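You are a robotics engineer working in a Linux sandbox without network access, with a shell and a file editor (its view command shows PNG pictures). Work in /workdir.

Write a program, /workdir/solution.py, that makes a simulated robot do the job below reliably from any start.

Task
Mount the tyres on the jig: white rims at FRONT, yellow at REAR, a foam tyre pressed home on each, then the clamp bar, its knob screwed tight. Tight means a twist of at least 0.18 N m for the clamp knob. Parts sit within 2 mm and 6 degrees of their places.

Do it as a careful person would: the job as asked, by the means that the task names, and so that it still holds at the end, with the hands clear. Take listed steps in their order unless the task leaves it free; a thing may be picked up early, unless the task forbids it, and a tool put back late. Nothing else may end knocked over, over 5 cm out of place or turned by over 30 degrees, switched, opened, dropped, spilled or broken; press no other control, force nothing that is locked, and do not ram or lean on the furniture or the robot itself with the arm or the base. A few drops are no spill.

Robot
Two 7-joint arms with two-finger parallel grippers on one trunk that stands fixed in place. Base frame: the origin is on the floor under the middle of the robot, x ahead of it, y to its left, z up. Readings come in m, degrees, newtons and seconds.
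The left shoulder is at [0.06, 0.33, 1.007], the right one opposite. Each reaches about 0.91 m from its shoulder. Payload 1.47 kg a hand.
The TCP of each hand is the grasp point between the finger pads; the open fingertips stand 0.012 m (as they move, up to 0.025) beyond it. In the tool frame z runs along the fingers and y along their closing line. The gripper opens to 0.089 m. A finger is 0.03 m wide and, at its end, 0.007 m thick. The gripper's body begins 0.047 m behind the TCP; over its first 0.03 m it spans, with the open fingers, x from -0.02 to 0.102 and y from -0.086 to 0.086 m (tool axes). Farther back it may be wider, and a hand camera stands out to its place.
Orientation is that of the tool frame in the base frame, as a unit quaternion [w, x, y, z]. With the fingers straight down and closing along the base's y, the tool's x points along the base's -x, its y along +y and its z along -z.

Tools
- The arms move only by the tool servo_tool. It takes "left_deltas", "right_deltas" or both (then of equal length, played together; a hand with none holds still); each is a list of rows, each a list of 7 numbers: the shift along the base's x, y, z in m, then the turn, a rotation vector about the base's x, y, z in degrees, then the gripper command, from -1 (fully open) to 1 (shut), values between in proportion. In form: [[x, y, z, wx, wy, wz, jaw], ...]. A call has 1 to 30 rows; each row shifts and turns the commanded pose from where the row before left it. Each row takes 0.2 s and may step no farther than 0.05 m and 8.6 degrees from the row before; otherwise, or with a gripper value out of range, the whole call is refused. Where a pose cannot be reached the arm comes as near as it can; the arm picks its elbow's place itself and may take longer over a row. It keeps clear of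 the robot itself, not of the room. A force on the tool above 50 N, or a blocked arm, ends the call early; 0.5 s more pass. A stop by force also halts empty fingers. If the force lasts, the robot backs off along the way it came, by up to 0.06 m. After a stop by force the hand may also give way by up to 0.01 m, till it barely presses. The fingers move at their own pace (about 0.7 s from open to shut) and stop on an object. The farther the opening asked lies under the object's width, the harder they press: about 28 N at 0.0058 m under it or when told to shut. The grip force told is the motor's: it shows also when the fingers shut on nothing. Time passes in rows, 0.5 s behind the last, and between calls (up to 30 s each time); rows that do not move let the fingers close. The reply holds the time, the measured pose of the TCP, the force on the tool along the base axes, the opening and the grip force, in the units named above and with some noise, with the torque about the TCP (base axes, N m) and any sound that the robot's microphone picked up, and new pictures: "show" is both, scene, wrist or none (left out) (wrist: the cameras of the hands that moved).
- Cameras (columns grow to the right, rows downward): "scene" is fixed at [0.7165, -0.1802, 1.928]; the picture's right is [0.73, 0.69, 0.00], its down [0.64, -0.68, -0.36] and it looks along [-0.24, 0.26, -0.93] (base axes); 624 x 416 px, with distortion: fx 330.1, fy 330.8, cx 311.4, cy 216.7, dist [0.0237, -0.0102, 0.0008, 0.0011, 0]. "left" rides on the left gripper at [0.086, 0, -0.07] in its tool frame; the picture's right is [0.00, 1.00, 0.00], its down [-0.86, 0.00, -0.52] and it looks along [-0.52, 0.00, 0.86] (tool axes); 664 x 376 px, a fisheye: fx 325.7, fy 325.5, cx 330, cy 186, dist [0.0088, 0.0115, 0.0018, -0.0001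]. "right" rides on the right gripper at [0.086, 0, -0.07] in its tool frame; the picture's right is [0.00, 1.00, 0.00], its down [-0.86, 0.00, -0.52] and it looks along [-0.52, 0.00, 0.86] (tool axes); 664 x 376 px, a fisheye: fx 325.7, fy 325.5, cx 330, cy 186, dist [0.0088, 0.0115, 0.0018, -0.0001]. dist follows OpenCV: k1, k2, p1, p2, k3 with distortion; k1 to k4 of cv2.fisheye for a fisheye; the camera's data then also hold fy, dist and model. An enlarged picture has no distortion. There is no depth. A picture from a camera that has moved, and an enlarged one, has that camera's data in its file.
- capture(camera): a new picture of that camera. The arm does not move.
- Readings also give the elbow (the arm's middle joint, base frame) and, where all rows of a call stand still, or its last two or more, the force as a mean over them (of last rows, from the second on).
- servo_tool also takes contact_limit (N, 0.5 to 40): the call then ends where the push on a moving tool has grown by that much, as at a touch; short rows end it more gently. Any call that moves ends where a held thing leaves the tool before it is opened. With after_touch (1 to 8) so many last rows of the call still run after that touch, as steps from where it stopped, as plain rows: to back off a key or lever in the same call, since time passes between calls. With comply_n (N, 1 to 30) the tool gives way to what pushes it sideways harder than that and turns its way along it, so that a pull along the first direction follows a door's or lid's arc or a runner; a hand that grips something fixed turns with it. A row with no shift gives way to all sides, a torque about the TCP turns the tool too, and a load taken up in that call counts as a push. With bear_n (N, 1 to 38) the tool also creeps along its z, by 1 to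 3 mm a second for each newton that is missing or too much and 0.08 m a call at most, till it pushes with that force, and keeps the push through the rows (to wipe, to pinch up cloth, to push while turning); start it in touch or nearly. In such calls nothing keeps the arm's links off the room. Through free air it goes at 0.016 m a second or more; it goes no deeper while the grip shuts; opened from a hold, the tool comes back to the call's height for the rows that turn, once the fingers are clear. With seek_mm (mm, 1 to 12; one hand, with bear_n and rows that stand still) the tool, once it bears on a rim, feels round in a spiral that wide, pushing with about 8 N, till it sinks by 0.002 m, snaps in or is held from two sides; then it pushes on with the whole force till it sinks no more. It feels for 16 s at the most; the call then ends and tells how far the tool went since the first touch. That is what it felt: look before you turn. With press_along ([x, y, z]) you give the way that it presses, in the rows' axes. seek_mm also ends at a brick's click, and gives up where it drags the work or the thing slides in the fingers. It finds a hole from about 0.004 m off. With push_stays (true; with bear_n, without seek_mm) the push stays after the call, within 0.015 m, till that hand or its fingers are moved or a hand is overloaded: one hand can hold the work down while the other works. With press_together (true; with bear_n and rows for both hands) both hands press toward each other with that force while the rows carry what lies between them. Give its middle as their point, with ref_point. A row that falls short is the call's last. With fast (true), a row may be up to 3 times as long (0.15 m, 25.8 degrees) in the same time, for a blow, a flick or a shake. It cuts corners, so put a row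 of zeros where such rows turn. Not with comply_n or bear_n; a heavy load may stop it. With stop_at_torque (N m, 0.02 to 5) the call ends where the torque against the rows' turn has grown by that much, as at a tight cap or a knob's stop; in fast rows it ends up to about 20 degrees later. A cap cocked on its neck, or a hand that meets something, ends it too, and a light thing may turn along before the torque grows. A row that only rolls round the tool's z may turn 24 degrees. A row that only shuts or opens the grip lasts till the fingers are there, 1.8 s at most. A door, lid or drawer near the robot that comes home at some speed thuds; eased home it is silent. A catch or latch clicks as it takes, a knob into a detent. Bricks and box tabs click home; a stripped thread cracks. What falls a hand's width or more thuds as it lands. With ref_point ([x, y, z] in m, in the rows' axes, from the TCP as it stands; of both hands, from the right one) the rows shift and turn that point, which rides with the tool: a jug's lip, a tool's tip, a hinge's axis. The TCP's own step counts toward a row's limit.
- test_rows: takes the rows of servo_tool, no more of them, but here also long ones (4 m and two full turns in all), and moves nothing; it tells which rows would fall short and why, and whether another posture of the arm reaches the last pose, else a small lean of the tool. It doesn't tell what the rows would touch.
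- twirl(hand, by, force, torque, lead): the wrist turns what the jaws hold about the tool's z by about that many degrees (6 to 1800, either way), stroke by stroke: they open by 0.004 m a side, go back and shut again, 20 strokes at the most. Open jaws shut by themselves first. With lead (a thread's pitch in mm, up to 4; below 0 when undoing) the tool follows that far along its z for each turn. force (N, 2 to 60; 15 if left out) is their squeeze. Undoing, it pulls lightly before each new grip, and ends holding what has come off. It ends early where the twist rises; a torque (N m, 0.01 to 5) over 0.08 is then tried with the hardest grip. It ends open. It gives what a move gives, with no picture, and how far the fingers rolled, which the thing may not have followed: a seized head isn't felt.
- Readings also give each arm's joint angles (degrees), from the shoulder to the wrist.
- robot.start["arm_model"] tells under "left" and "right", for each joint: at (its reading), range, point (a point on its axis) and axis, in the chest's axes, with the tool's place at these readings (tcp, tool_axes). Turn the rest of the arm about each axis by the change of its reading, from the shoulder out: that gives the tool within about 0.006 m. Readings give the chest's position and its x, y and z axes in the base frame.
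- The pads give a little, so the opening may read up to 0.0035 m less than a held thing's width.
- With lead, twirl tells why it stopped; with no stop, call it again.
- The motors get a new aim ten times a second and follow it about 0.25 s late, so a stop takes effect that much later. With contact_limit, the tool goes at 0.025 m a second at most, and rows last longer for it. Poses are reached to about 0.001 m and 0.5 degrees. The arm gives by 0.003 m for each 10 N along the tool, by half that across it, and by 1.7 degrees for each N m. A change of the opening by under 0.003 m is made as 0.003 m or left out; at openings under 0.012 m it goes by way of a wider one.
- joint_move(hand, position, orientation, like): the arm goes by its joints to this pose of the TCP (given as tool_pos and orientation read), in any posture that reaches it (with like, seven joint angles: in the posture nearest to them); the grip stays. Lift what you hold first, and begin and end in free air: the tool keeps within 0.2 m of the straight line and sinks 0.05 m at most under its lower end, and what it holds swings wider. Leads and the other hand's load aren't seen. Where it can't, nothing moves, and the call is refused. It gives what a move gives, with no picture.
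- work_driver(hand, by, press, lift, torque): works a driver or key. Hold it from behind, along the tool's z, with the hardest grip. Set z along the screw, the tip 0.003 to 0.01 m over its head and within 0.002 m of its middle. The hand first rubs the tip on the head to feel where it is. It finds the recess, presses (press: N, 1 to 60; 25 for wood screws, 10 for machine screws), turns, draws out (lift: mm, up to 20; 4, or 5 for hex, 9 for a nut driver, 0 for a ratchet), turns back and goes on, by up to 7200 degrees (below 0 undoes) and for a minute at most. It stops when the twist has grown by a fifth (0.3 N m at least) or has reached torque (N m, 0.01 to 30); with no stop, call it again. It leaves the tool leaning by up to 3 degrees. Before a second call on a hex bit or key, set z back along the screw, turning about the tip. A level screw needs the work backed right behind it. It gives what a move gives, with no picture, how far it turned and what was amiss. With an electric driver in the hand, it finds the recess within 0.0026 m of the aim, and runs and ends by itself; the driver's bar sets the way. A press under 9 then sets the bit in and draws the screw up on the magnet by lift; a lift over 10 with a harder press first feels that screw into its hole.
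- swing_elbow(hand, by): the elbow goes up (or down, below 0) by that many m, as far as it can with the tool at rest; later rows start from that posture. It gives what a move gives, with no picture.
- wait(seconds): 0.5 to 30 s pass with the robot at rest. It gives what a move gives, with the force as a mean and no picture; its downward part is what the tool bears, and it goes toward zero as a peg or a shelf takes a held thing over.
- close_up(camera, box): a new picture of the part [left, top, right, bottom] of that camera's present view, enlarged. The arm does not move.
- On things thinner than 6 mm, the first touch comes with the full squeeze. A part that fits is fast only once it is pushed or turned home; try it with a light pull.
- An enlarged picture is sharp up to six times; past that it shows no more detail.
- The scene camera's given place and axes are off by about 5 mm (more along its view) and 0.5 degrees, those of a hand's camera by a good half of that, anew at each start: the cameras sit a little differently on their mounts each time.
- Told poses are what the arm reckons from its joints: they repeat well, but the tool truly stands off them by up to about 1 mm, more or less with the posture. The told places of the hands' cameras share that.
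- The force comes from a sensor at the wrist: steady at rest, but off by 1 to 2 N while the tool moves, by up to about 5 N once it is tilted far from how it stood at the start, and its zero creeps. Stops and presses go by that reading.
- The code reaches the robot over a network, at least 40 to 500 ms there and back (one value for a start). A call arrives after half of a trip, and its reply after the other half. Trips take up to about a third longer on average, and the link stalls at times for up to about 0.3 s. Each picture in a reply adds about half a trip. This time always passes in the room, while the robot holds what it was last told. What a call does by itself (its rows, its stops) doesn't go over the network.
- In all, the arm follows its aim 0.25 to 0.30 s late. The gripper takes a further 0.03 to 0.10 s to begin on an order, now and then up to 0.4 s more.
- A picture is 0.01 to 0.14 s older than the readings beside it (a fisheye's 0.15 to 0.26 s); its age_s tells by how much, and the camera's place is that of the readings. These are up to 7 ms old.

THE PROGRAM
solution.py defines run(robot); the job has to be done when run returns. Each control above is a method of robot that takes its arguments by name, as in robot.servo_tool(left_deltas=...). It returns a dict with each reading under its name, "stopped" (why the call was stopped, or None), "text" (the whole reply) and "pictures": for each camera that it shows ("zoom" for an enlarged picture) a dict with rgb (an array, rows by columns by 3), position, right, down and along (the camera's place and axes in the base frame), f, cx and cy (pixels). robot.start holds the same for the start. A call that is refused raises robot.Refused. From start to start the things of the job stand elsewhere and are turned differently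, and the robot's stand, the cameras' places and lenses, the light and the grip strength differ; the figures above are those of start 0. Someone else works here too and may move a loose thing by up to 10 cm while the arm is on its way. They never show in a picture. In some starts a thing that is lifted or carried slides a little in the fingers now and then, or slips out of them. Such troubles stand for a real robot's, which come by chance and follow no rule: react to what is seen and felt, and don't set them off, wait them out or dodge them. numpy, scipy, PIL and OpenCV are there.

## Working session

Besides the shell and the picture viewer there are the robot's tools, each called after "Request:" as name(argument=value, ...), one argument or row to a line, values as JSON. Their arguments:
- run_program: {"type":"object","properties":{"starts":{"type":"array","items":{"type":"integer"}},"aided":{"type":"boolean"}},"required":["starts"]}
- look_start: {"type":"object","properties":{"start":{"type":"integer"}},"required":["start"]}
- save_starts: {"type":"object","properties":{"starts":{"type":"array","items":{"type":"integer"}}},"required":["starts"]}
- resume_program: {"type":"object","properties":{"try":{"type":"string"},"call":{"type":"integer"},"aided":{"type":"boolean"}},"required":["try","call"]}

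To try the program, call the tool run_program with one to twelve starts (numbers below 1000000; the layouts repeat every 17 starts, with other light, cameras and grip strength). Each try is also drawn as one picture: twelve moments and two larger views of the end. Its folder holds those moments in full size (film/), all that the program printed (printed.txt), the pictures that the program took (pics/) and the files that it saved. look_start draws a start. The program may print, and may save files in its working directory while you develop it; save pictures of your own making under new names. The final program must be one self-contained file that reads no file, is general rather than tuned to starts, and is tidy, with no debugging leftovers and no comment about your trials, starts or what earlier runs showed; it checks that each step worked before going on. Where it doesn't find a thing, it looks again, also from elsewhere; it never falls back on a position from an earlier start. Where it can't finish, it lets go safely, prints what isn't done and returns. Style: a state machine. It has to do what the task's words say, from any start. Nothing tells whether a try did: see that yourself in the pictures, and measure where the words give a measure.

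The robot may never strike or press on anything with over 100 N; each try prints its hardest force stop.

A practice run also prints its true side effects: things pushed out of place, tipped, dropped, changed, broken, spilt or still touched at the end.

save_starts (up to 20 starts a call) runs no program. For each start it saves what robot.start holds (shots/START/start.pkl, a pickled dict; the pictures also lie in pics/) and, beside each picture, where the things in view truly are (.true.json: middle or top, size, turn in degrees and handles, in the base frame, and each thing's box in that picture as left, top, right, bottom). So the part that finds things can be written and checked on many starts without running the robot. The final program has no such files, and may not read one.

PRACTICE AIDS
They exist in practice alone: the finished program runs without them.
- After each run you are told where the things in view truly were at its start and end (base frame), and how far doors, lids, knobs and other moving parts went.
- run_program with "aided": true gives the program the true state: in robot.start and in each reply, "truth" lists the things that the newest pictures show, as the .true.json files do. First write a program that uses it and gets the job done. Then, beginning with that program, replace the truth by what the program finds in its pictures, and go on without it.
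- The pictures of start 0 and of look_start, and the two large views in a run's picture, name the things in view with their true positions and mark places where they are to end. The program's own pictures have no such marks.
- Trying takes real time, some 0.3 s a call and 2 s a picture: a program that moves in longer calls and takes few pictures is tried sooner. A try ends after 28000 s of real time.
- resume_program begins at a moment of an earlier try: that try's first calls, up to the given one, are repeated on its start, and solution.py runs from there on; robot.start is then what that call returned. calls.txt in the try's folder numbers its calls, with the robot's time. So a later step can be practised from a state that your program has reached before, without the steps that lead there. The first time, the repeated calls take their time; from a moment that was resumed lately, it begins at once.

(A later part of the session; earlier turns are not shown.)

```bash
cd /workdir; ls; cat mk.sh; wc -l src/*; cat src/a_head.py src/b_things.py
```

```text
dv.py
ev1.py
ev2.py
ev3.py
geo.py
kin.py
lib0.py
lib1.py
log.txt
mk.sh
mont.py
mount3.npy
mount3b.npy
obs3.pkl
pic.py
pics
runs
shots
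solution.py
src
src_v1
st1.py
start0
sub.py
t1.py
t10.py
t11.py
t12.py
t13.py
t14.py
t2.py
t3.py
t4.py
t5.py
t6.py
t7.py
t8.py
t9.py
v
#!/bin/bash
cd /workdir/src
cat a_head.py b_things.py c_view.py d_parts.py e_arm.py f_plan.py g_job.py > ../solution.py
if [ "$1" != final ]; then cat x_debug.py >> ../solution.py; for f in "$@"; do cat x_$f.py >> ../solution.py; done; fi
cd .. && python3 -c "import solution" && wc -l solution.py
   94 src/a_head.py
  118 src/b_things.py
  155 src/c_view.py
  215 src/d_parts.py
  147 src/e_arm.py
  140 src/f_plan.py
  381 src/g_job.py
   27 src/x_coll2.py
   27 src/x_collect.py
   56 src/x_debug.py
   30 src/x_drop.py
 1390 total
"""Mount four rims, four foam tyres, the clamp bar and its knob on the tyre jig.

Each hand camera is calibrated on the jig's lettering. Every part is then found,
picked up, measured in the fingers against that lettering, lowered by feel and
checked. Lengths are in metres, angles in degrees, poses are 4 x 4 matrices.
"""
import copy
import enum
import functools
import heapq
import itertools
from dataclasses import dataclass, replace

import cv2
import numpy as np
from scipy.fft import fft2, ifft2
from scipy.ndimage import maximum_filter
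from scipy.optimize import least_squares
from scipy.spatial.transform import Rotation

MM = 1e-3


class Trouble(Exception):
    """A step did not work."""


# ---------------------------------------------------------------- geometry

def turn(vector):
    return Rotation.from_rotvec(vector, degrees=True).as_matrix()


def turn_vector(matrix):
    return Rotation.from_matrix(matrix).as_rotvec(degrees=True)


def spin(angle):
    return turn([0, 0, angle])


def wrap(angle, period=360):
    return (angle + period / 2) % period - period / 2


def pose(place, axes=np.eye(3)):
    result = np.eye(4)
    result[:3, :3], result[:3, 3] = axes, place
    return result


def carry(frame, points):
    """Points of a frame, in the frame's parent."""
    return np.asarray(points) @ frame[:3, :3].T + frame[:3, 3]


def raised(frame, height):
    return pose([0, 0, height]) @ frame


def turned_about(frame, vector, point):
    matrix = turn(vector)
    return pose(point - matrix @ point, matrix) @ frame


def between(corners, stride, sweep, pivot=(0, 0, 0)):
    """Poses from corner to corner, in which the point pivot moves along straight lines."""
    for start, end in itertools.pairwise(corners):
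        swing = heading_of(end) - heading_of(start)
        rest = turn_vector(start[:3, :3].T @ spin(-swing) @ end[:3, :3])
        origin, way = carry(start, pivot), carry(end, pivot) - carry(start, pivot)
        count = int(max(np.linalg.norm(way) / stride, np.hypot(swing, np.linalg.norm(rest)) / sweep)) + 1
        for share in np.arange(1, count + 1) / count:
            axes = spin(swing * share) @ start[:3, :3] @ turn(rest * share)
            yield pose(origin + way * share - axes @ pivot, axes)


def heading_of(frame):
    return np.degrees(np.arctan2(frame[1, 0], frame[0, 0]))


def tilt_of(frame):
    return np.degrees(np.arccos(np.clip(frame[2, 2], -1, 1)))


def apart(first, second):
    """Level distance between two poses."""
    return np.linalg.norm(first[:2, 3] - second[:2, 3])


def attitude(heading, lean):
    """Tool axes: the camera stands toward heading and the fingers lean that way."""
    return spin(heading) @ turn([0, -lean, 0]) @ np.diag([1.0, -1.0, -1.0])


# ---------------------------------------------------------------- the things

# An edge shows from above, from below or from outside; a deep one only through the part's mouth.
UP, DOWN, OUT, DEEP = 1, 2, 4, 8


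def circle(radius, height, count, shows=UP, middle=(0, 0)):
    """Rows of an outline: point (mm), counterclockwise tangent, from where it shows."""
    angle = (np.arange(count) + 0.5) * 2 * np.pi / count
    cos, sin, one = np.cos(angle), np.sin(angle), np.ones(count)
    return np.column_stack([middle[0] + radius * cos, middle[1] + radius * sin, height * one,
                            -sin, cos, 0 * one, shows * one])


def line(start, end, count, shows):
    rest = np.r_[np.subtract(end, start) / np.linalg.norm(np.subtract(end, start)), shows]
    return np.column_stack([np.linspace(start, end, count), np.tile(rest, (count, 1))])


@dataclass(frozen=True, eq=False)
class Shape:
    """A part's measures. Its frame lies in the middle of its underside."""
    outline: np.ndarray
    height: float
    width: float            # between the fingers
    mouth: float            # radius of the opening through which deep edges show
    rings: tuple            # radii of the top face's edges
    core: tuple             # radius and height (mm) of a circle within its material
    symmetry: float         # it looks the same when turned by this much; 0 if round
    reversible: bool        # either face may be up
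    floor: float            # the fingertips stay this far above its underside
    bite: float             # from the fingertips to the middle of the grip
    grips: tuple            # shifts of the grip (mm), the best first
    length: float = 0.0     # of its straight middle line, along its x

    def hull(self):
        """Points on its underside and top."""
        ring = circle(self.width / 2, 0, 12)[:, :3]
        along = np.linspace(-0.5, 0.5, int(self.length / 0.03) + 1) * self.length
        return np.vstack([ring * scale + [x, 0, z] for x in along for z in (0, self.height) for scale in (1, 0.4)])

    def plain(self):
        """A round shape without the holes that lie off its axis."""
        coaxial = np.abs((self.outline[:, :2] * self.outline[:, 3:5]).sum(1)) < 1e-6
        return replace(self, outline=self.outline[coaxial], symmetry=0)


RIM = Shape(
    outline=np.vstack(
        [circle(23.8, 26, 60, UP | OUT), circle(22.53, 26, 60), circle(2.46, 18.86, 12, UP | DEEP),
         circle(27, 0, 60, DOWN | OUT), circle(27, 1.52, 60, OUT), circle(22.53, 0, 60, DOWN)]
        + [circle(4.35, 18.86, 20, UP | DOWN | DEEP, spin(60 * k)[:2, 0] * 15.54) for k in range(6)]),
    height=26 * MM, width=50 * MM, mouth=22.5 * MM, rings=(22.5, 24.5), core=(9, 18),
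    symmetry=60, reversible=False, floor=5 * MM, bite=9 * MM, grips=((0, 0, 0), (0, 0, 9)))
TYRE = Shape(
    outline=np.vstack(
        [circle(radius, height, 60, shows) for radius in (26.16, 29.5) for height, shows in ((24, UP), (0, DOWN))]
        + [circle(25.14, height, 60, UP | DOWN | DEEP) for height in (1, 23)]
        + [circle(31, height, 60, OUT) for height in (1.5, 22.5)]),
    height=24 * MM, width=62 * MM, mouth=26.1 * MM, rings=(25.5, 30.5), core=(28, 22),
    symmetry=0, reversible=True, floor=4 * MM, bite=9 * MM, grips=((0, 0, 0), (0, 0, 10)))
BAR = Shape(
    outline=np.vstack(
        [edge for height, face in ((9.9, UP), (0.1, DOWN)) for side in (-1, 1) for edge in (
            line([side * 165, side * 10.95, height], [side * -165, side * 10.95, height], 67, face | OUT),
            line([side * 169.8, side * -7, height], [side * 169.8, side * 7, height], 8, face | OUT),
            circle(3.3, height, 20, face, (side * 162, 0)))]
        + [circle(3.6, 9.8, 40, UP), circle(3.6, 0.2, 40, DOWN)]),
    height=10 * MM, width=22 * MM, mouth=0.0, rings=(), core=(7, 7),
    symmetry=180, reversible=True, floor=2 * MM, bite=4 * MM, length=318 * MM,
    grips=((0, 0, 0), (30, 0, 0), (-30, 0, 0), (55, 0, 0), (-55, 0, 0)))
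KNOB = Shape(
    outline=np.vstack(
        [circle(14.6, 20, 90, UP | OUT), circle(3.78, 20, 24), circle(3.26, 19.47, 24, UP | DEEP),
         circle(14.6, 5.8, 60, DOWN | OUT), circle(9.8, 0, 40, DOWN), circle(3.78, 0, 24, DOWN)]),
    height=20 * MM, width=30 * MM, mouth=3.8 * MM, rings=(14.6,), core=(9, 17),
    symmetry=0, reversible=False, floor=4 * MM, bite=9 * MM, grips=((0, 0, 0), (0, 0, 9)))
SHAPES = {'white rim': RIM, 'yellow rim': RIM, 'foam tyre': TYRE, 'clamp bar': BAR, 'clamp knob': KNOB}

# The jig's frame lies on its plate at the foot of the stud, with y toward FRONT.
PLATE_SIZE = (340 * MM, 80 * MM)
PLATE_MIDDLE = -4.5 * MM
PLATE_HEIGHT = 12 * MM
STUD_TOP, PIN_TOP, AXLE_TOP, WHEEL_TOP = 49.5 * MM, 39.5 * MM, 22 * MM, 26 * MM
PIN_Y = 162 * MM
PEGS = {'FRONT outer': 124.3 * MM, 'FRONT inner': 46.1 * MM,
        'REAR inner': -46.1 * MM, 'REAR outer': -124.3 * MM}
THREAD_PITCH, THREAD_LENGTH = 1 * MM, 6 * MM
# FRONT, TYRE JIG and REAR: the centroid (mm) and area (square mm) of the letters that stand alone.
LETTERS = np.array([
    [-37.00, 106.00, 39], [-37.58, 96.24, 56], [-37.92, 85.57, 53], [-37.94, 75.23, 49],
    [-36.64, 65.97, 32], [-38.19, 6.90, 34], [-38.44, 0.04, 30], [-38.77, -10.05, 20],
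    [-38.42, -13.81, 12], [-38.54, -19.01, 31], [-37.62, -69.79, 57], [-37.98, -79.25, 51],
    [-38.32, -89.79, 47], [-37.62, -99.75, 57]])
LETTER_POINTS = np.column_stack([LETTERS[:, :2] * MM, np.zeros(len(LETTERS))])
LETTER_ROW = np.array([-38 * MM, 0, 0])
BENCH_HEIGHT = 0.82     # only to rectify the first pictures; the calibration measures it


@dataclass(eq=False)
class Part:
    name: str
    frame: np.ndarray

    @property
    def shape(self):
        return SHAPES[self.name]

    @property
    def middle(self):
        return carry(self.frame, [0, 0, self.shape.height / 2])

    def overlaps(self, other):
        return apart(self.frame, other.frame) < 0.35 * (self.shape.width + other.shape.width)
```

```bash
cd /workdir; cat src/c_view.py src/d_parts.py
```

```text
# ---------------------------------------------------------------- pictures

class View:
    """An enlarged, undistorted picture and its camera."""

    def __init__(self, picture):
        self.rgb = np.ascontiguousarray(picture['rgb'])
        self.eye = np.array(picture['position'], float)
        self.axes = Rotation.from_matrix([picture[k] for k in ('right', 'down', 'along')]).as_matrix()
        self.focal = np.array([picture['f'], picture.get('fy', picture['f'])])
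        self.centre = np.array([picture['cx'], picture['cy']]) - 0.5

    def corrected(self, mount):
        """The same view with the camera shifted (mm) and turned in its own axes."""
        view = copy.copy(self)
        view.eye = self.eye + self.axes.T @ mount[:3] * MM
        view.axes = turn(mount[3:]) @ self.axes
        return view

    def pixels(self, points, shifts=None):
        """Where points show; with shifts, a row of them for each shift."""
        seen = (points - self.eye) @ self.axes.T
        if shifts is not None:
            seen = seen + (shifts @ self.axes.T)[:, None]
        return seen[..., :2] / np.maximum(seen[..., 2:], 1e-4) * self.focal + self.centre

    def shows(self, pixels, margin=3):
        return ((pixels > margin) & (pixels < np.array(self.rgb.shape[1::-1]) - margin)).all(-1)

    def on_level(self, pixels, height):
        slope = (pixels - self.centre) / self.focal
        rays = np.concatenate([slope, np.ones_like(slope[..., :1])], -1) @ self.axes
        return self.eye + rays * (height - self.eye[2]) / rays[..., 2:]

    def pixel_size(self, point):
        return max((point - self.eye) @ self.axes[2], 0.02) / self.focal[0]

    def plan(self, frame, half_size, cell):
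        """The picture laid onto the plane of a frame, and the frame's points for its cells."""
        x, y = np.meshgrid(*[np.arange(-half, half, cell) for half in half_size])
        points = np.dstack([x, y, np.zeros_like(x)])
        blur = max(0.4 * cell / self.pixel_size(frame[:3, 3]), 0.3)
        smooth = cv2.GaussianBlur(self.rgb.astype(np.float32), (0, 0), blur)
        return sample(smooth, self.pixels(carry(frame, points))), points

    def tone(self):
        return tone_of(self.rgb)

    def edges(self):
        return edge_field(self.tone)

    def blurred_edges(self, blur):
        return cv2.GaussianBlur(self.edges, (0, 0), blur)


def sample(image, pixels):
    pixels = pixels.astype(np.float32)
    return cv2.remap(image, pixels[..., 0], pixels[..., 1], cv2.INTER_LINEAR)


def tone_of(rgb):
    return cv2.GaussianBlur(np.sqrt(rgb.astype(np.float32) + 4), (0, 0), 0.8)


def edge_field(tone):
    """Each pixel's edge normal as a doubled angle; clear edges have length 1, faint or not."""
    across, down = cv2.Sobel(tone, -1, 1, 0), cv2.Sobel(tone, -1, 0, 1)
    energy = (across ** 2 + down ** 2).sum(2)
    grain = np.median(energy[energy > 1e-6]) if (energy > 1e-6).any() else 1.0
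    field = np.dstack([(across ** 2 - down ** 2).sum(2), (2 * across * down).sum(2)])
    return (field / (energy + 4 * grain)[..., None]).astype(np.float32)


def best_slab(field, points, size, flank):
    """Where a map is high on an oblong and low all round it: (contrast, place, heading)."""
    cell = points[0, 1, 0] - points[0, 0, 0]
    length, width, flank = (int(round(x / cell)) | 1 for x in (*size, flank))
    rows, columns = field.shape
    side = int(np.hypot(rows, columns))
    best = (-np.inf, None, 0)
    for heading in np.arange(-90, 90, 1.5):
        warp = cv2.getRotationMatrix2D((columns / 2, rows / 2), heading, 1)
        warp[:, 2] += (side - columns) / 2, (side - rows) / 2
        level = cv2.warpAffine(field, warp, (side, side))
        thirds = cv2.blur(level, (length // 3 | 1, width))
        inside = np.minimum.reduce([np.roll(thirds, k * (length // 3), 1) for k in (-1, 0, 1)])
        sides, ends = cv2.blur(level, (length, flank)), cv2.blur(level, (flank, width))
        sides = np.maximum(*[np.roll(sides, k * ((width + flank) // 2), 0) for k in (-1, 1)])
        ends = sum(np.roll(ends, k * ((length + flank) // 2), 1) for k in (-1, 1))
        _, contrast, _, at = cv2.minMaxLoc(inside - sides - 0.1 * ends)
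        if contrast > best[0]:
            cells = cv2.invertAffineTransform(warp) @ [*at, 1]
            best = (contrast, points[0, 0] + np.r_[cells * cell, 0], heading)
    return best


# ---------------------------------------------------------------- finding the jig

def spot_jig(view):
    """The rough frame of the blue plate, or None."""
    level = pose(view.on_level(np.array(view.rgb.shape[1::-1]) / 2, BENCH_HEIGHT + PLATE_HEIGHT))
    rgb, points = view.plan(level, (0.55, 0.55), 3 * MM)
    blue = rgb[..., 2] - rgb[..., 0] / 2
    contrast, place, heading = best_slab(np.clip(blue / 70 - 1, 0, 1), points, PLATE_SIZE, 15 * MM)
    if contrast < 0.25:
        return None
    return pose(carry(level, place), spin(wrap(heading - 90, 180))) @ pose([-PLATE_MIDDLE, 0, 0])


def read_letters(view, jig, slack):
    """The letters seen within slack of their expected places: (indices, pixels)."""
    cell = 0.15 * MM
    rgb, points = view.plan(jig @ pose(LETTER_ROW), (slack + 9 * MM, slack + 116 * MM), cell)
    red = rgb[..., 0]
    ground = cv2.morphologyEx(red, cv2.MORPH_OPEN, np.ones((21, 21)))
    paint = cv2.dilate(red - ground, np.ones((21, 21)))
    mask = (red - ground > paint / 2) & (paint > 20)
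    _, _, stats, centroids = cv2.connectedComponentsWithStats(mask.astype(np.uint8))
    blobs = points[0, 0] + LETTER_ROW + np.column_stack([centroids * cell, np.zeros(len(stats))])
    ratio = (stats[:, 4] * (cell / MM) ** 2)[:, None] / LETTERS[:, 2]
    blob, letter = np.nonzero((np.abs(np.log(ratio + 1e-9)) < 0.25)
                              & (stats[:, 2:4].max(1) * cell < 13 * MM)[:, None]
                              & (np.linalg.norm(blobs[:, None] - LETTER_POINTS, axis=2) < slack))
    # Any two matches fix a shift, turn and scale; keep the one that most others agree with.
    seen, known = blobs[blob] @ [1, 1j, 0], LETTER_POINTS[letter] @ [1, 1j, 0]
    first, second = np.nonzero(letter[:, None] < letter)
    factor = (seen[second] - seen[first]) / (known[second] - known[first])
    agree = np.abs(seen[first, None] + factor[:, None] * (known - known[first, None]) - seen) < 0.6 * MM
    agree &= (np.abs(factor - 1) < 0.01 + 3 * slack)[:, None]
    chosen = agree[agree.sum(1).argmax()] if agree.any() else []
    return letter[chosen], view.pixels(carry(jig, blobs[blob[chosen]]))


def fit_jig(readings, jig, leeway, mount_leeway=1e-3):
    """The jig's frame and the camera's mounting error that explain the letters read.

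    readings: (view, indices, pixels); leeway: how far (mm) the jig may lie from its guess.
    """
    def frame(x):
        return pose(jig[:3, 3] + x[:3] * MM, spin(x[3]) @ jig[:3, :3])

    def misses(x):
        places = carry(frame(x), LETTER_POINTS)
        return np.concatenate([(view.corrected(x[4:]).on_level(pixels, places[0, 2])
                                - places[letters])[:, :2].ravel() / MM
                               for view, letters, pixels in readings])

    spread = np.r_[leeway * np.array([1, 1, 0.7, 0.2]), mount_leeway * np.array([1, 1, 1, 0.1, 0.1, 0.1])]
    x = least_squares(lambda x: np.r_[misses(x * spread) / 0.2, x], np.zeros(10), loss='soft_l1').x * spread
    return frame(x), x[4:], np.median(np.abs(misses(x)))


# ---------------------------------------------------------------- finding the parts

WELL_SEEN = 0.7     # support that proves a part to be there
STILL_SEEN = 0.55   # and that which confirms one that is expected


def outline_seen(view, shape, frame):
    """The outline's points that the camera can see (part's frame), their pixels and edge normals."""
    points, tangents, shows = shape.outline[:, :3] * MM, shape.outline[:, 3:6], shape.outline[:, 6].astype(int)
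    sight = carry(np.linalg.inv(frame), view.eye) - points
    above = sight[:, 2] > 0
    crossing = points + sight * ((shape.height * above - points[:, 2]) / (sight[:, 2] + 1e-12))[:, None]
    outside = sight[:, 0] * tangents[:, 1] > sight[:, 1] * tangents[:, 0]
    pixels = view.pixels(carry(frame, points))
    visible = (view.shows(pixels) & (shows & (np.where(above, UP, DOWN) | outside * OUT) > 0)
               & ((shows & DEEP == 0) | (np.linalg.norm(crossing[:, :2], axis=1) < shape.mouth - 0.4 * MM)))
    along = view.pixels(carry(frame, points + tangents * 0.1 * MM)) - pixels
    normals = along[:, ::-1] * [1, -1] / (np.linalg.norm(along, axis=1, keepdims=True) + 1e-9)
    return points[visible], pixels[visible], normals[visible]


def doubled(normals):
    return np.column_stack([normals[:, 0] ** 2 - normals[:, 1] ** 2, 2 * normals.prod(1)])


def support(view, field, shape, frame, shifts=np.zeros((1, 3))):
    """For each shift of the part, how well the picture's edges bear its outline out (1 at best)."""
    points, _, normals = outline_seen(view, shape, frame)
    if len(points) < 0.15 * len(shape.outline):
        return np.zeros(len(shifts))
    found = sample(field, view.pixels(carry(frame, points), shifts))
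    return found.reshape(len(shifts), -1) @ doubled(normals).astype(np.float32).ravel() / len(points)


def nearest_edges(view, pixels, normals, window):
    """For each outline pixel the likeliest edge along its normal, and whether there is one."""
    offsets = np.arange(-window - 1, window + 1.01, 0.5)
    profile = sample(view.tone, pixels[:, None] + normals[:, None] * offsets[:, None])
    slope = np.linalg.norm(profile[:, 2:] - profile[:, :-2], axis=2)
    before, at, after = slope[:, :-2], slope[:, 1:-1], slope[:, 2:]
    merit = np.sqrt(at) * np.exp(-0.5 * (offsets[2:-2] / (0.6 * window)) ** 2)
    merit *= (at > before) & (at >= after) & (at > 0.1)
    exact = offsets[2:-2] + 0.25 * (before - after) / np.minimum(before - 2 * at + after, -1e-6)
    best = exact[np.arange(len(pixels)), merit.argmax(1)]
    return pixels + normals * best[:, None], merit.max(1) > 0


def grid(spans, steps):
    """All points, steps apart, of a box round zero."""
    sides = [np.arange(-(span // step), span // step + 1) * step for span, step in np.broadcast(spans, steps)]
    return np.stack(np.meshgrid(*sides), -1).reshape(-1, len(sides))


def locate(views, shape, guess, leeway, heading=0.0):
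    """Fit a part to pictures: (frame, support).

    leeway: how far it may be off its guess along (mm) and about its own axes, turned to face heading.
    """
    facing = spin(heading - heading_of(guess))
    axes, middle = guess[:3, :3] @ facing, carry(guess, [0, 0, shape.height / 2])
    leeway = np.array(leeway, float)
    spread = np.mean(((shape.outline[:, :3] - [0, 0, shape.height / 2 / MM]) @ facing) ** 2, axis=0)
    per_mm = np.r_[1, 1, 1, np.degrees(1.6 / np.sqrt(spread.sum() - spread))]
    pixel = views[0].pixel_size(middle) / MM
    finest = max(0.8, 1.5 * pixel)

    def frame(x):
        return pose(axes @ x[:3] * MM) @ turned_about(guess, axes @ x[3:], middle)

    def candidates(x, spans, count):
        """The best places on a grid; where that has to be coarse, each is searched again more finely."""
        step = finest
        while np.prod(2 * (spans // (step * per_mm)) + 1) > 12000:
            step *= 1.2
        shifts, turns = x[:3] + grid(spans[:3], step), x[3:] + grid(spans[3:], step * per_mm[3:])
        fields = [view.blurred_edges(round(0.5 * step / pixel, 1)) for view in views]
        scores = np.array([sum(support(view, field, shape, frame(np.r_[0, 0, 0, t]), shifts @ axes.T * MM)
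                               for view, field in zip(views, fields)) for t in turns])
        for _ in range(count):
            t, s = np.unravel_index(scores.argmax(), scores.shape)
            scores[:, np.linalg.norm(shifts - shifts[s], axis=1) < 1.9 * step] = -np.inf
            x = np.r_[shifts[s], turns[t]]
            yield from [x] if step == finest else candidates(x, np.minimum(spans, 0.85 * step * per_mm), 1)

    def refined(x):
        for window in (4, 3, 2, 2):
            matches = []
            for view in views:
                points, pixels, normals = outline_seen(view, shape, frame(x))
                if len(points):
                    edges, found = nearest_edges(view, pixels, normals, window)
                    matches.append((view, points[found], edges[found], normals[found]))

            def misses(x):
                tried = frame(x)
                off = np.concatenate([[], *(((view.pixels(carry(tried, points)) - edges) * normals).sum(1)
                                            for view, points, edges, normals in matches)]) * 5 / window
                return np.r_[np.sign(off) * np.sqrt(np.log1p(off ** 2)), x / leeway]

            x = least_squares(misses, x, max_nfev=8).x
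        scores = sorted(support(view, view.edges, shape, frame(x))[0] for view in views)
        return frame(x), np.mean(scores[-2:])

    starts = candidates(np.zeros(6), leeway * [1, 1, 1, 1, 1, shape.symmetry > 0], 3)
    return max(map(refined, starts), key=lambda fit: fit[1])


def name_by_colour(view, shape, frame):
    """The name that suits a fitted part's colour, or None."""
    rings = carry(frame, circle(*shape.core, 40)[:, :3] * MM), frame[:3, 3] + circle(60 * MM, 0, 60)[:, :3]
    face, around = (np.median(sample(view.rgb, view.pixels(ring[None]))[0], axis=0) for ring in rings)
    red, green, blue = face
    pale = face.min() > 0.7 * face.max()
    if shape is RIM and blue < 0.75 * min(red, green):
        return 'yellow rim'
    if shape in (RIM, BAR) and pale and green > 1.15 * around[1]:
        return 'white rim' if shape is RIM else 'clamp bar'
    if shape is TYRE and pale and green < 1.6 * around[1]:
        return 'foam tyre'
    if shape is KNOB and max(green, blue) < 0.8 * red:
        return 'clamp knob'
    return None


def likely_places(view, shape, area, half_size):
    """Rough frames of whatever resembles a shape on an area of the bench."""
    level = raised(area, shape.height)
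    if shape is BAR:
        rgb, points = view.plan(level, half_size, 2 * MM)
        grey = rgb.min(2)
        ground = np.median(grey[grey > 0]) if grey.any() else 1.0
        contrast, place, heading = best_slab(np.clip(2 * grey / ground - 2.3, 0, 1), points,
                                             (BAR.length + BAR.width, BAR.width), 6 * MM)
        return [area @ pose(place, spin(heading))] if contrast > 0.15 else []
    rgb, points = view.plan(level, half_size, 1 * MM)
    field = edge_field(tone_of(rgb))
    spots = grid([34, 34], 1).reshape(69, 69, 2) @ [1, 1j]
    kernel = sum(np.exp(-0.5 * (np.abs(spots) - radius) ** 2) for radius in shape.rings)
    kernel = kernel * np.exp(2j * np.angle(spots)) / kernel.sum()
    match = cv2.filter2D(field[..., 0], -1, kernel.real) + cv2.filter2D(field[..., 1], -1, kernel.imag)
    peaks = (match == cv2.dilate(match, np.ones((25, 25)))) & (match > 0.25)
    return [area @ pose(place) for place in points[peaks][np.argsort(-match[peaks])[:10]]]


def find_parts(view, shapes, area, half_size):
    """The parts that stand on an area of the bench. Of two in one place the earlier shape wins."""
    found = []
    for shape in shapes:
        fits = [locate([view], shape, guess, (9, 9, 1, 0.3, 0.3, 2 if shape is BAR else 30))
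                for guess in likely_places(view, shape, area, half_size) if name_by_colour(view, shape, guess)]
        for frame, score in sorted(fits, key=lambda fit: -fit[1]):
            part = Part(name_by_colour(view, shape, frame), frame)
            if part.name and score > WELL_SEEN and not any(part.overlaps(other) for other in found):
                found.append(part)
    return found


def likely_poses(view, shape, point):
    """Rough frames of whatever resembles a round shape, at any tilt, at about the height of a point."""
    size, lift = 192, pose([0, 0, -shape.height / 2])
    scale = size / len(view.rgb)
    spectrum = fft2(cv2.resize(view.blurred_edges(round(0.6 / scale, 1)), (size, size)).view(np.complex64)[..., 0])
    cells = np.dstack(np.meshgrid(np.arange(size), np.arange(size)))
    rays = view.on_level((cells + 0.5) / scale - 0.5, point[2]) - view.eye
    rays /= np.linalg.norm(rays, axis=2, keepdims=True)
    count = np.arange(140 if shape.reversible else 280)
    tilts = [spin(137.5 * k) @ turn([0, np.degrees(np.arccos(1 - k / 140)), 0]) for k in count]
    best, frames, which = np.zeros((size, size)), [], np.zeros((size, size), int)
    for distance in np.linalg.norm(point - view.eye) * 1.08 ** np.arange(-3, 4):
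        possible = np.abs(view.eye[2] + distance * rays[..., 2] - point[2]) < 35 * MM
        for axes in tilts if possible.any() else []:
            frames.append(pose(view.eye + distance * view.axes[2], axes) @ lift)
            _, pixels, normals = outline_seen(view, shape.plain, frames[-1])
            kernel = np.zeros((size, size), np.complex64)
            np.add.at(kernel, tuple(np.round((pixels - view.centre) * scale).astype(int).T[::-1]),
                      doubled(normals) @ [1, 1j])
            kernel /= np.maximum(np.abs(kernel), 1)
            match = ifft2(spectrum * fft2(kernel).conj()).real * possible / np.abs(kernel).sum() ** 0.7
            which[match > best], best = len(frames) - 1, np.maximum(best, match)
    peaks = (best == maximum_filter(best, 9)) & (best > 0)
    return [turned_about(frames[k], np.degrees(np.cross(view.axes[2], ray)), view.eye)
            for _, k, ray in heapq.nlargest(15, zip(best[peaks], which[peaks], rays[peaks].tolist()))]


def find_strays(views, name, point, known):
    """The parts of a name, other than the known ones, that lie near a point at any tilt."""
    shape, found = SHAPES[name], []

    def is_new(frame):
        part = Part(name, frame)
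        return (any(name_by_colour(view, shape, frame) == name for view in views)
                and all(np.linalg.norm(other.middle - part.middle) > 15 * MM
                        for other in known + found if other.shape is shape))

    def slid(view, frame):
        """A frame moved along one camera's line of sight to where all pictures bear it out best."""
        shifts = np.outer(np.linspace(-0.1, 0.1, 41), carry(frame, [0, 0, shape.height / 2]) - view.eye)
        scores = sum(support(other, other.blurred_edges(3), shape.plain, frame, shifts) for other in views)
        return scores.max(), pose(shifts[scores.argmax()]) @ frame

    if shape is BAR:
        fits = [locate(views, shape, guess, (15, 20, 25, 90, 7, 2), heading_of(guess))
                for view in views for guess in likely_places(view, shape, pose(point), (0.3, 0.3))]
    else:
        guesses = [slid(view, frame) for view in views for frame in likely_poses(view, shape, point)]
        guesses = heapq.nlargest(6, [guess for guess in guesses if is_new(guess[1])], key=lambda guess: guess[0])
        fits = [locate(views, shape.plain, frame, (4, 4, 4, 16, 16, 1)) for _, frame in guesses]
        fits = [locate(views, shape, frame, (1, 1, 1, 1, 1, 30)) for frame, _ in fits]
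    for frame, score in sorted(fits, key=lambda fit: -fit[1]):
        if score > STILL_SEEN and is_new(frame):
            if shape.reversible and tilt_of(frame) > 90:
                frame = frame @ pose([0, 0, shape.height], turn([180, 0, 0]))
            found.append(Part(name, frame))
    return found
```

```bash
cd /workdir; cat src/e_arm.py src/f_plan.py
```

```text
# ---------------------------------------------------------------- the arms

FULL_OPENING = 88.9 * MM
FINGER_HALF_WIDTH = 15 * MM
WRIST_LENGTH = 0.247        # from the wrist's centre to the TCP
ARM_REACH = 0.718           # from the shoulder to the wrist's centre
ROLL_RANGE = 150            # of the last joint, with some to spare
STIFFNESS = 1.7 / MM        # upright, in newtons


def finger_length(opening):
    """How far the fingertips stand beyond the TCP; they swing on links."""
    return np.sqrt(0.055 ** 2 - (opening / 2 - 0.009) ** 2) - 0.030


class Arm:
    def __init__(self, robot, name):
        self.robot, self.name = robot, name
        self.side = 1 if name == 'left' else -1
        self.shoulder = np.array([0.06, 0.33 * self.side, 1.007])
        self.asked = FULL_OPENING
        self.snaps = 0
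        self.note(robot.start)
        self.lens = robot.start['pictures'][name]
        told = View(self.lens)
        self.camera = np.linalg.inv(self.tool) @ pose(told.eye, told.axes.T)
        self.mount = np.zeros(6)    # the camera's mounting error
        self.jig = None             # the jig's frame by this arm's reckoning
        self.parked = False

    def note(self, reply):
        w, x, y, z = reply[self.name + '_orientation']
        self.tool = pose(reply[self.name + '_tool_pos'], Rotation.from_quat([x, y, z, w]).as_matrix())
        self.force = np.array(reply[self.name + '_force'])
        self.torque = np.array(reply[self.name + '_wrist_torque'])
        self.opening = reply[self.name + '_opening']
        self.stopped = reply.get('stopped')
        self.snaps += 'snap' in reply.get('text', '').partition('heard:')[2]

    def bearing(self, place):
        return np.degrees(np.arctan2(*(place - self.shoulder)[1::-1]))

    def stretch(self, tool):
        """How far a tool pose lies beyond the arm's reach; below 0 within it."""
        return np.linalg.norm(carry(tool, [0, 0, -WRIST_LENGTH]) - self.shoulder) - ARM_REACH

    def reaches(self, tool):
        """Whether the arm takes a tool pose with room left for corrections."""
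        headings = heading_of(tool) - np.array([0, self.bearing(tool[:3, 3])])
        return self.stretch(tool) < -8 * MM and np.abs(headings).max() < ROLL_RANGE

    def within_reach(self, tool):
        """The pose, drawn level toward the shoulder as far as needed."""
        inward = -spin(self.bearing(tool[:3, 3]))[:, 0]
        while self.stretch(tool) > 0:
            tool = pose(inward * 2 * MM) @ tool
        return tool

    def send(self, steps, settle=1, **limits):
        """Play rows of shift and turn; False if something stopped them."""
        self.parked = False
        jaw = float(np.clip(1 - 2 * self.asked / FULL_OPENING, -1, 1))
        rows = [[*map(float, step), jaw] for step in [*steps, *np.zeros((settle, 6))]]
        for first in range(0, len(rows), 30):
            self.note(self.robot.servo_tool(**{self.name + '_deltas': rows[first:first + 30]}, **limits))
            if self.stopped:
                return False
        return True

    def follow(self, goals, stride=0.04, pivot=(0, 0, 0), **limits):
        """Go through poses; False if something stopped the move."""
        tools = [self.tool, *map(self.within_reach, between([self.tool, *goals], stride, 8, pivot))]
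        return self.send([np.r_[there[:3, 3] - here[:3, 3], turn_vector(there[:3, :3] @ here[:3, :3].T)]
                          for here, there in itertools.pairwise(tools)], **limits)

    def go(self, *goals, within=4 * MM, lever=0.04, **options):
        """Go through poses in free air, and repeat the last till all within lever of the TCP is near enough."""
        for _ in range(5):
            if not self.follow(goals, **options):
                raise Trouble(f'the {self.name} arm was {self.stopped}')
            goals = goals[-1:]
            shift = (goals[0][:3, 3] - self.tool[:3, 3]) * [1, 1, 0.5]
            swing = np.radians(turn_vector(goals[0][:3, :3] @ self.tool[:3, :3].T)) * [0.04, 0.04, lever]
            miss = max(np.linalg.norm(shift), np.linalg.norm(swing))
            if miss < within:
                return
        if miss > 4 * MM:
            raise Trouble(f'the {self.name} arm falls short of its goal')

    def bear(self, force):
        """Move up or down till the upward force on the tool is about this."""
        for _ in range(4):
            missing = force - self.force[2]
            if abs(missing) < 1.5:
                return
            rows = int(abs(missing) / 3) + 1
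            self.send([np.r_[0, 0, -missing / STIFFNESS / rows, 0, 0, 0]] * rows)

    def twist(self, axis):
        """The torque on the tool about the upright through a point."""
        return self.torque[2] + np.cross(self.tool[:3, 3] - axis, self.force)[2]

    def grip(self, opening):
        self.asked = opening
        self.send([np.zeros(6)] * 2)

    def holds(self, width):
        return self.asked < width and abs(self.opening - width) < 4 * MM

    def look(self, point, radius):
        """An enlarged picture of a ball round a point."""
        seen = carry(np.linalg.inv(self.tool @ self.camera), point)
        aside = np.hypot(*seen[:2]) + 1e-9
        middle = [self.lens['cx'], self.lens['cy']] + self.lens['f'] * np.arctan2(aside, seen[2]) * seen[:2] / aside
        size = np.array(self.lens['rgb'].shape[1::-1])
        half = int(np.clip(self.lens['f'] * np.arctan2(radius, np.linalg.norm(seen)), 60, size[1] // 2))
        middle = np.clip(middle, half, size - half).astype(int)
        reply = self.robot.close_up(camera=self.name, box=[*(middle - half).tolist(), *(middle + half).tolist()])
        return View(reply['pictures']['zoom']).corrected(self.mount)

    def viewpoint(self, point, distance, heading, lean):
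        """The tool pose from which the camera looks at a point."""
        axes = attitude(heading, lean)
        return self.within_reach(pose(point - axes @ carry(self.camera, [0, 0, distance]), axes))

    def rest_pose(self):
        return pose([0.32, 0.47 * self.side, 1.1], attitude(-30 * self.side, 0))

    def unfold(self):
        """Take the rest pose with the elbow up and the last joint near its middle."""
        rest = self.rest_pose()
        bearing = self.bearing(rest[:3, 3])
        x, y, z, w = Rotation.from_matrix(rest[:3, :3]).as_quat().tolist()
        like = [-bearing * self.side, 0, 0, 110, 0, 80, (heading_of(rest) - bearing) * self.side]
        try:
            self.note(self.robot.joint_move(hand=self.name, position=rest[:3, 3].tolist(),
                                            orientation=[w, x, y, z], like=[float(q) for q in like]))
        except self.robot.Refused:
            self.go(rest, within=0.01)
        self.parked = True

    def park(self):
        if not self.parked:
            self.go(self.within_reach(raised(self.tool, max(0, 1.0 - self.tool[2, 3]))), self.rest_pose(), within=0.02)
            self.parked = True


# ---------------------------------------------------------------- planning

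PLAY = 8 * MM                       # the fingers open this much wider than a part
TRAVEL_HEIGHT = STUD_TOP + 12 * MM  # of carried parts, above the plate
HEADROOM = 10 * MM                  # under carried parts
LANE = 85 * MM                      # they travel at least this far in front of the stud
CROWDED_FROM = 0.14                 # this far behind the jig other things may stand


@dataclass(frozen=True)
class Step:
    name: str
    where: str
    y: float
    seat: float         # height of the part's underside above the plate in the end,
    entry: float        # and when it first meets the jig
    proud: float = 0.0  # it rests this far above its seat till it is pressed or screwed home

    def frame(self, jig):
        return jig @ pose([0, self.y, self.seat], spin(90))

    def __str__(self):
        return f'{self.name} on the {self.where}'


STEPS = (
    [Step('white rim' if y > 0 else 'yellow rim', f'{peg} peg', y, 0, AXLE_TOP) for peg, y in PEGS.items()]
    + [Step('foam tyre', f'{peg} rim', y, 1.5 * MM, WHEEL_TOP, 1 * MM) for peg, y in PEGS.items()]
    + [Step('clamp bar', 'wheels', 0, WHEEL_TOP, STUD_TOP),
       Step('clamp knob', 'stud', 0, WHEEL_TOP + BAR.height, STUD_TOP, THREAD_LENGTH)])


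@dataclass
class Plan:
    cost: float
    arm: Arm
    part: Part
    grip: np.ndarray    # the tool in the part's frame
    goal: np.ndarray    # the part's frame when it is let go


def aligned(frame, like, symmetry):
    """A part's frame, turned as near to the heading of another as its symmetry allows."""
    angle = heading_of(np.linalg.inv(frame) @ like)
    return frame @ pose([0, 0, 0], spin(angle - wrap(angle, symmetry) if symmetry else angle))


def grip_pose(shape, heading, lean):
    """The tool in the frame of the part that it holds."""
    axes = attitude(heading, lean)
    middle = shape.floor - shape.bite * axes[2, 2] + FINGER_HALF_WIDTH * axes[2, 0]
    return pose([0, 0, middle] - axes[:, 2] * (finger_length(shape.width) - shape.bite), axes)


def hand_points(opening):
    """Points on the fingers, knuckles, body and camera, in the tool's frame."""
    inner, tip = opening / 2 / MM, finger_length(opening) / MM
    pieces = [(np.linspace(-15, 15, 5), (inner, inner + 8.5), tip - np.linspace(0, 40, 5)),
              ((-15, 0, 15), [inner + 17], [tip - 42]),
              ((-20, 20), np.linspace(0, inner + 42, 4), [-47]),
              ((60, 102), (0, 45), [-47])]
    half = np.array([point for piece in pieces for point in itertools.product(*piece)]) * MM
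    return np.vstack([half, half * [1, -1, 1]])


def obstacles(jig, parts):
    """Upright rounded blocks: the frame on top, the half size of the core, the radius round it."""
    blocks = [(jig @ pose([PLATE_MIDDLE, 0, 0]), (PLATE_SIZE[1] / 2, PLATE_SIZE[0] / 2), 0)]
    posts = [(0, STUD_TOP), (PIN_Y, PIN_TOP), (-PIN_Y, PIN_TOP)] + [(y, AXLE_TOP) for y in PEGS.values()]
    blocks += [(jig @ pose([0, y, top]), (0, 0), 4 * MM) for y, top in posts]
    return blocks + [(part.frame @ pose([0, 0, part.shape.height]), (part.shape.length / 2, 0), part.shape.width / 2)
                     for part in parts]


def distances(points, blocks):
    """How far points lie beside, and how far above, each block."""
    beside, above = [], []
    for frame, half_size, radius in blocks:
        local = carry(np.linalg.inv(frame), points)
        beyond = np.abs(local[..., :2]) - half_size
        beside.append(np.linalg.norm(np.maximum(beyond, 0), axis=-1) + np.minimum(beyond.max(-1), 0) - radius)
        above.append(local[..., 2])
    return np.array(beside), np.array(above)


def clearance(clouds, blocks):
    """For each cloud of points, its distance from the nearest block."""
    return np.maximum(*distances(clouds, blocks)).min((0, -1))


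def route(arm, end, points, blocks):
    """Tool poses that take points on the tool along the jig's near side, low over all in their way."""
    lane = [pose([min(0, arm.jig[0, 3] - LANE - tool[0, 3]), 0, 0]) @ tool for tool in (arm.tool, end)]
    tools = [arm.tool, *between([arm.tool, *lane, end], 0.035, 7.5)]
    clouds = np.array([carry(tool, points) for tool in tools])
    beside, above = distances(clouds, blocks)
    above = np.minimum(np.where(beside < 15 * MM, above, np.inf).min(0),
                       clouds[..., 2] - (arm.jig[2, 3] - PLATE_HEIGHT + RIM.height))
    heights = maximum_filter(np.array(tools)[:, 2, 3] + HEADROOM - above.min(1), 3)
    return [raised(tool, height - tool[2, 3]) for tool, height in zip(tools, heights)]


def pose_costs(arm, tools, opening, blocks, lift):
    """How awkward each tool pose is; infinite where the arm can't take it and lift from it."""
    points = np.array([carry(tool, hand_points(opening)) for tool in tools])
    room = clearance(points, blocks) / MM
    overhang = (points[..., 0].max(1) - arm.jig[0, 3] - CROWDED_FROM) / MM
    costs = np.maximum(8 - room, 0) ** 2 / 8 + 10 * (room < 1.5) + np.maximum(overhang, 0) / 5
    return np.where([arm.reaches(tool) and arm.reaches(raised(tool, lift)) for tool in tools], costs, np.inf)


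def plan_move(arm, part, target, others):
    """The least awkward way for an arm to bring a part to a target frame."""
    shape, blocks = part.shape, obstacles(arm.jig, others)
    source = aligned(part.frame, target, shape.symmetry)
    turns = np.arange(0, 360, 180 if shape.length else 7.5)
    unsuited = (turns[:, None] - turns) % (360 if shape.length else shape.symmetry or 7.5) != 0
    inward = arm.jig[:3, 3] - target[:3, 3] - [0, 10 * MM * arm.side, 0]
    best = Plan(np.inf, arm, part, None, None)
    for lean, shift in itertools.product(range(0, 41, 10), shape.grips):
        base_cost = lean / 8 + np.linalg.norm(shift) ** 0.5
        if base_cost >= best.cost:
            continue
        grips = np.array([pose(np.array(shift) * MM) @ grip_pose(shape, t, lean) for t in turns])
        picks, places = source @ grips, target @ grips
        pick_costs, place_costs = (
            pose_costs(arm, frame @ grips, shape.width + PLAY, blocks, arm.jig[2, 3] + TRAVEL_HEIGHT - frame[2, 3])
            for frame in (source, target))
        # With the camera toward the jig's middle the lettering shows beside the part.
        place_costs += 1 - places[:, 1, 0] * np.sign(inward[1])
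        swings = np.subtract.outer(*[[heading_of(tool) for tool in tools] for tools in (picks, places)])
        costs = base_cost + pick_costs[:, None] + place_costs + np.abs(swings) / 200
        costs[unsuited] = np.inf
        i, j = np.unravel_index(costs.argmin(), costs.shape)
        cost = costs[i, j] + np.linalg.norm(source[:3, 3] - arm.shoulder) + np.linalg.norm(target[:3, 3] - arm.shoulder)
        if cost < best.cost:
            grip = np.linalg.inv(part.frame) @ picks[i]
            best = Plan(cost, arm, part, grip, places[j] @ np.linalg.inv(grip))
    return best
```

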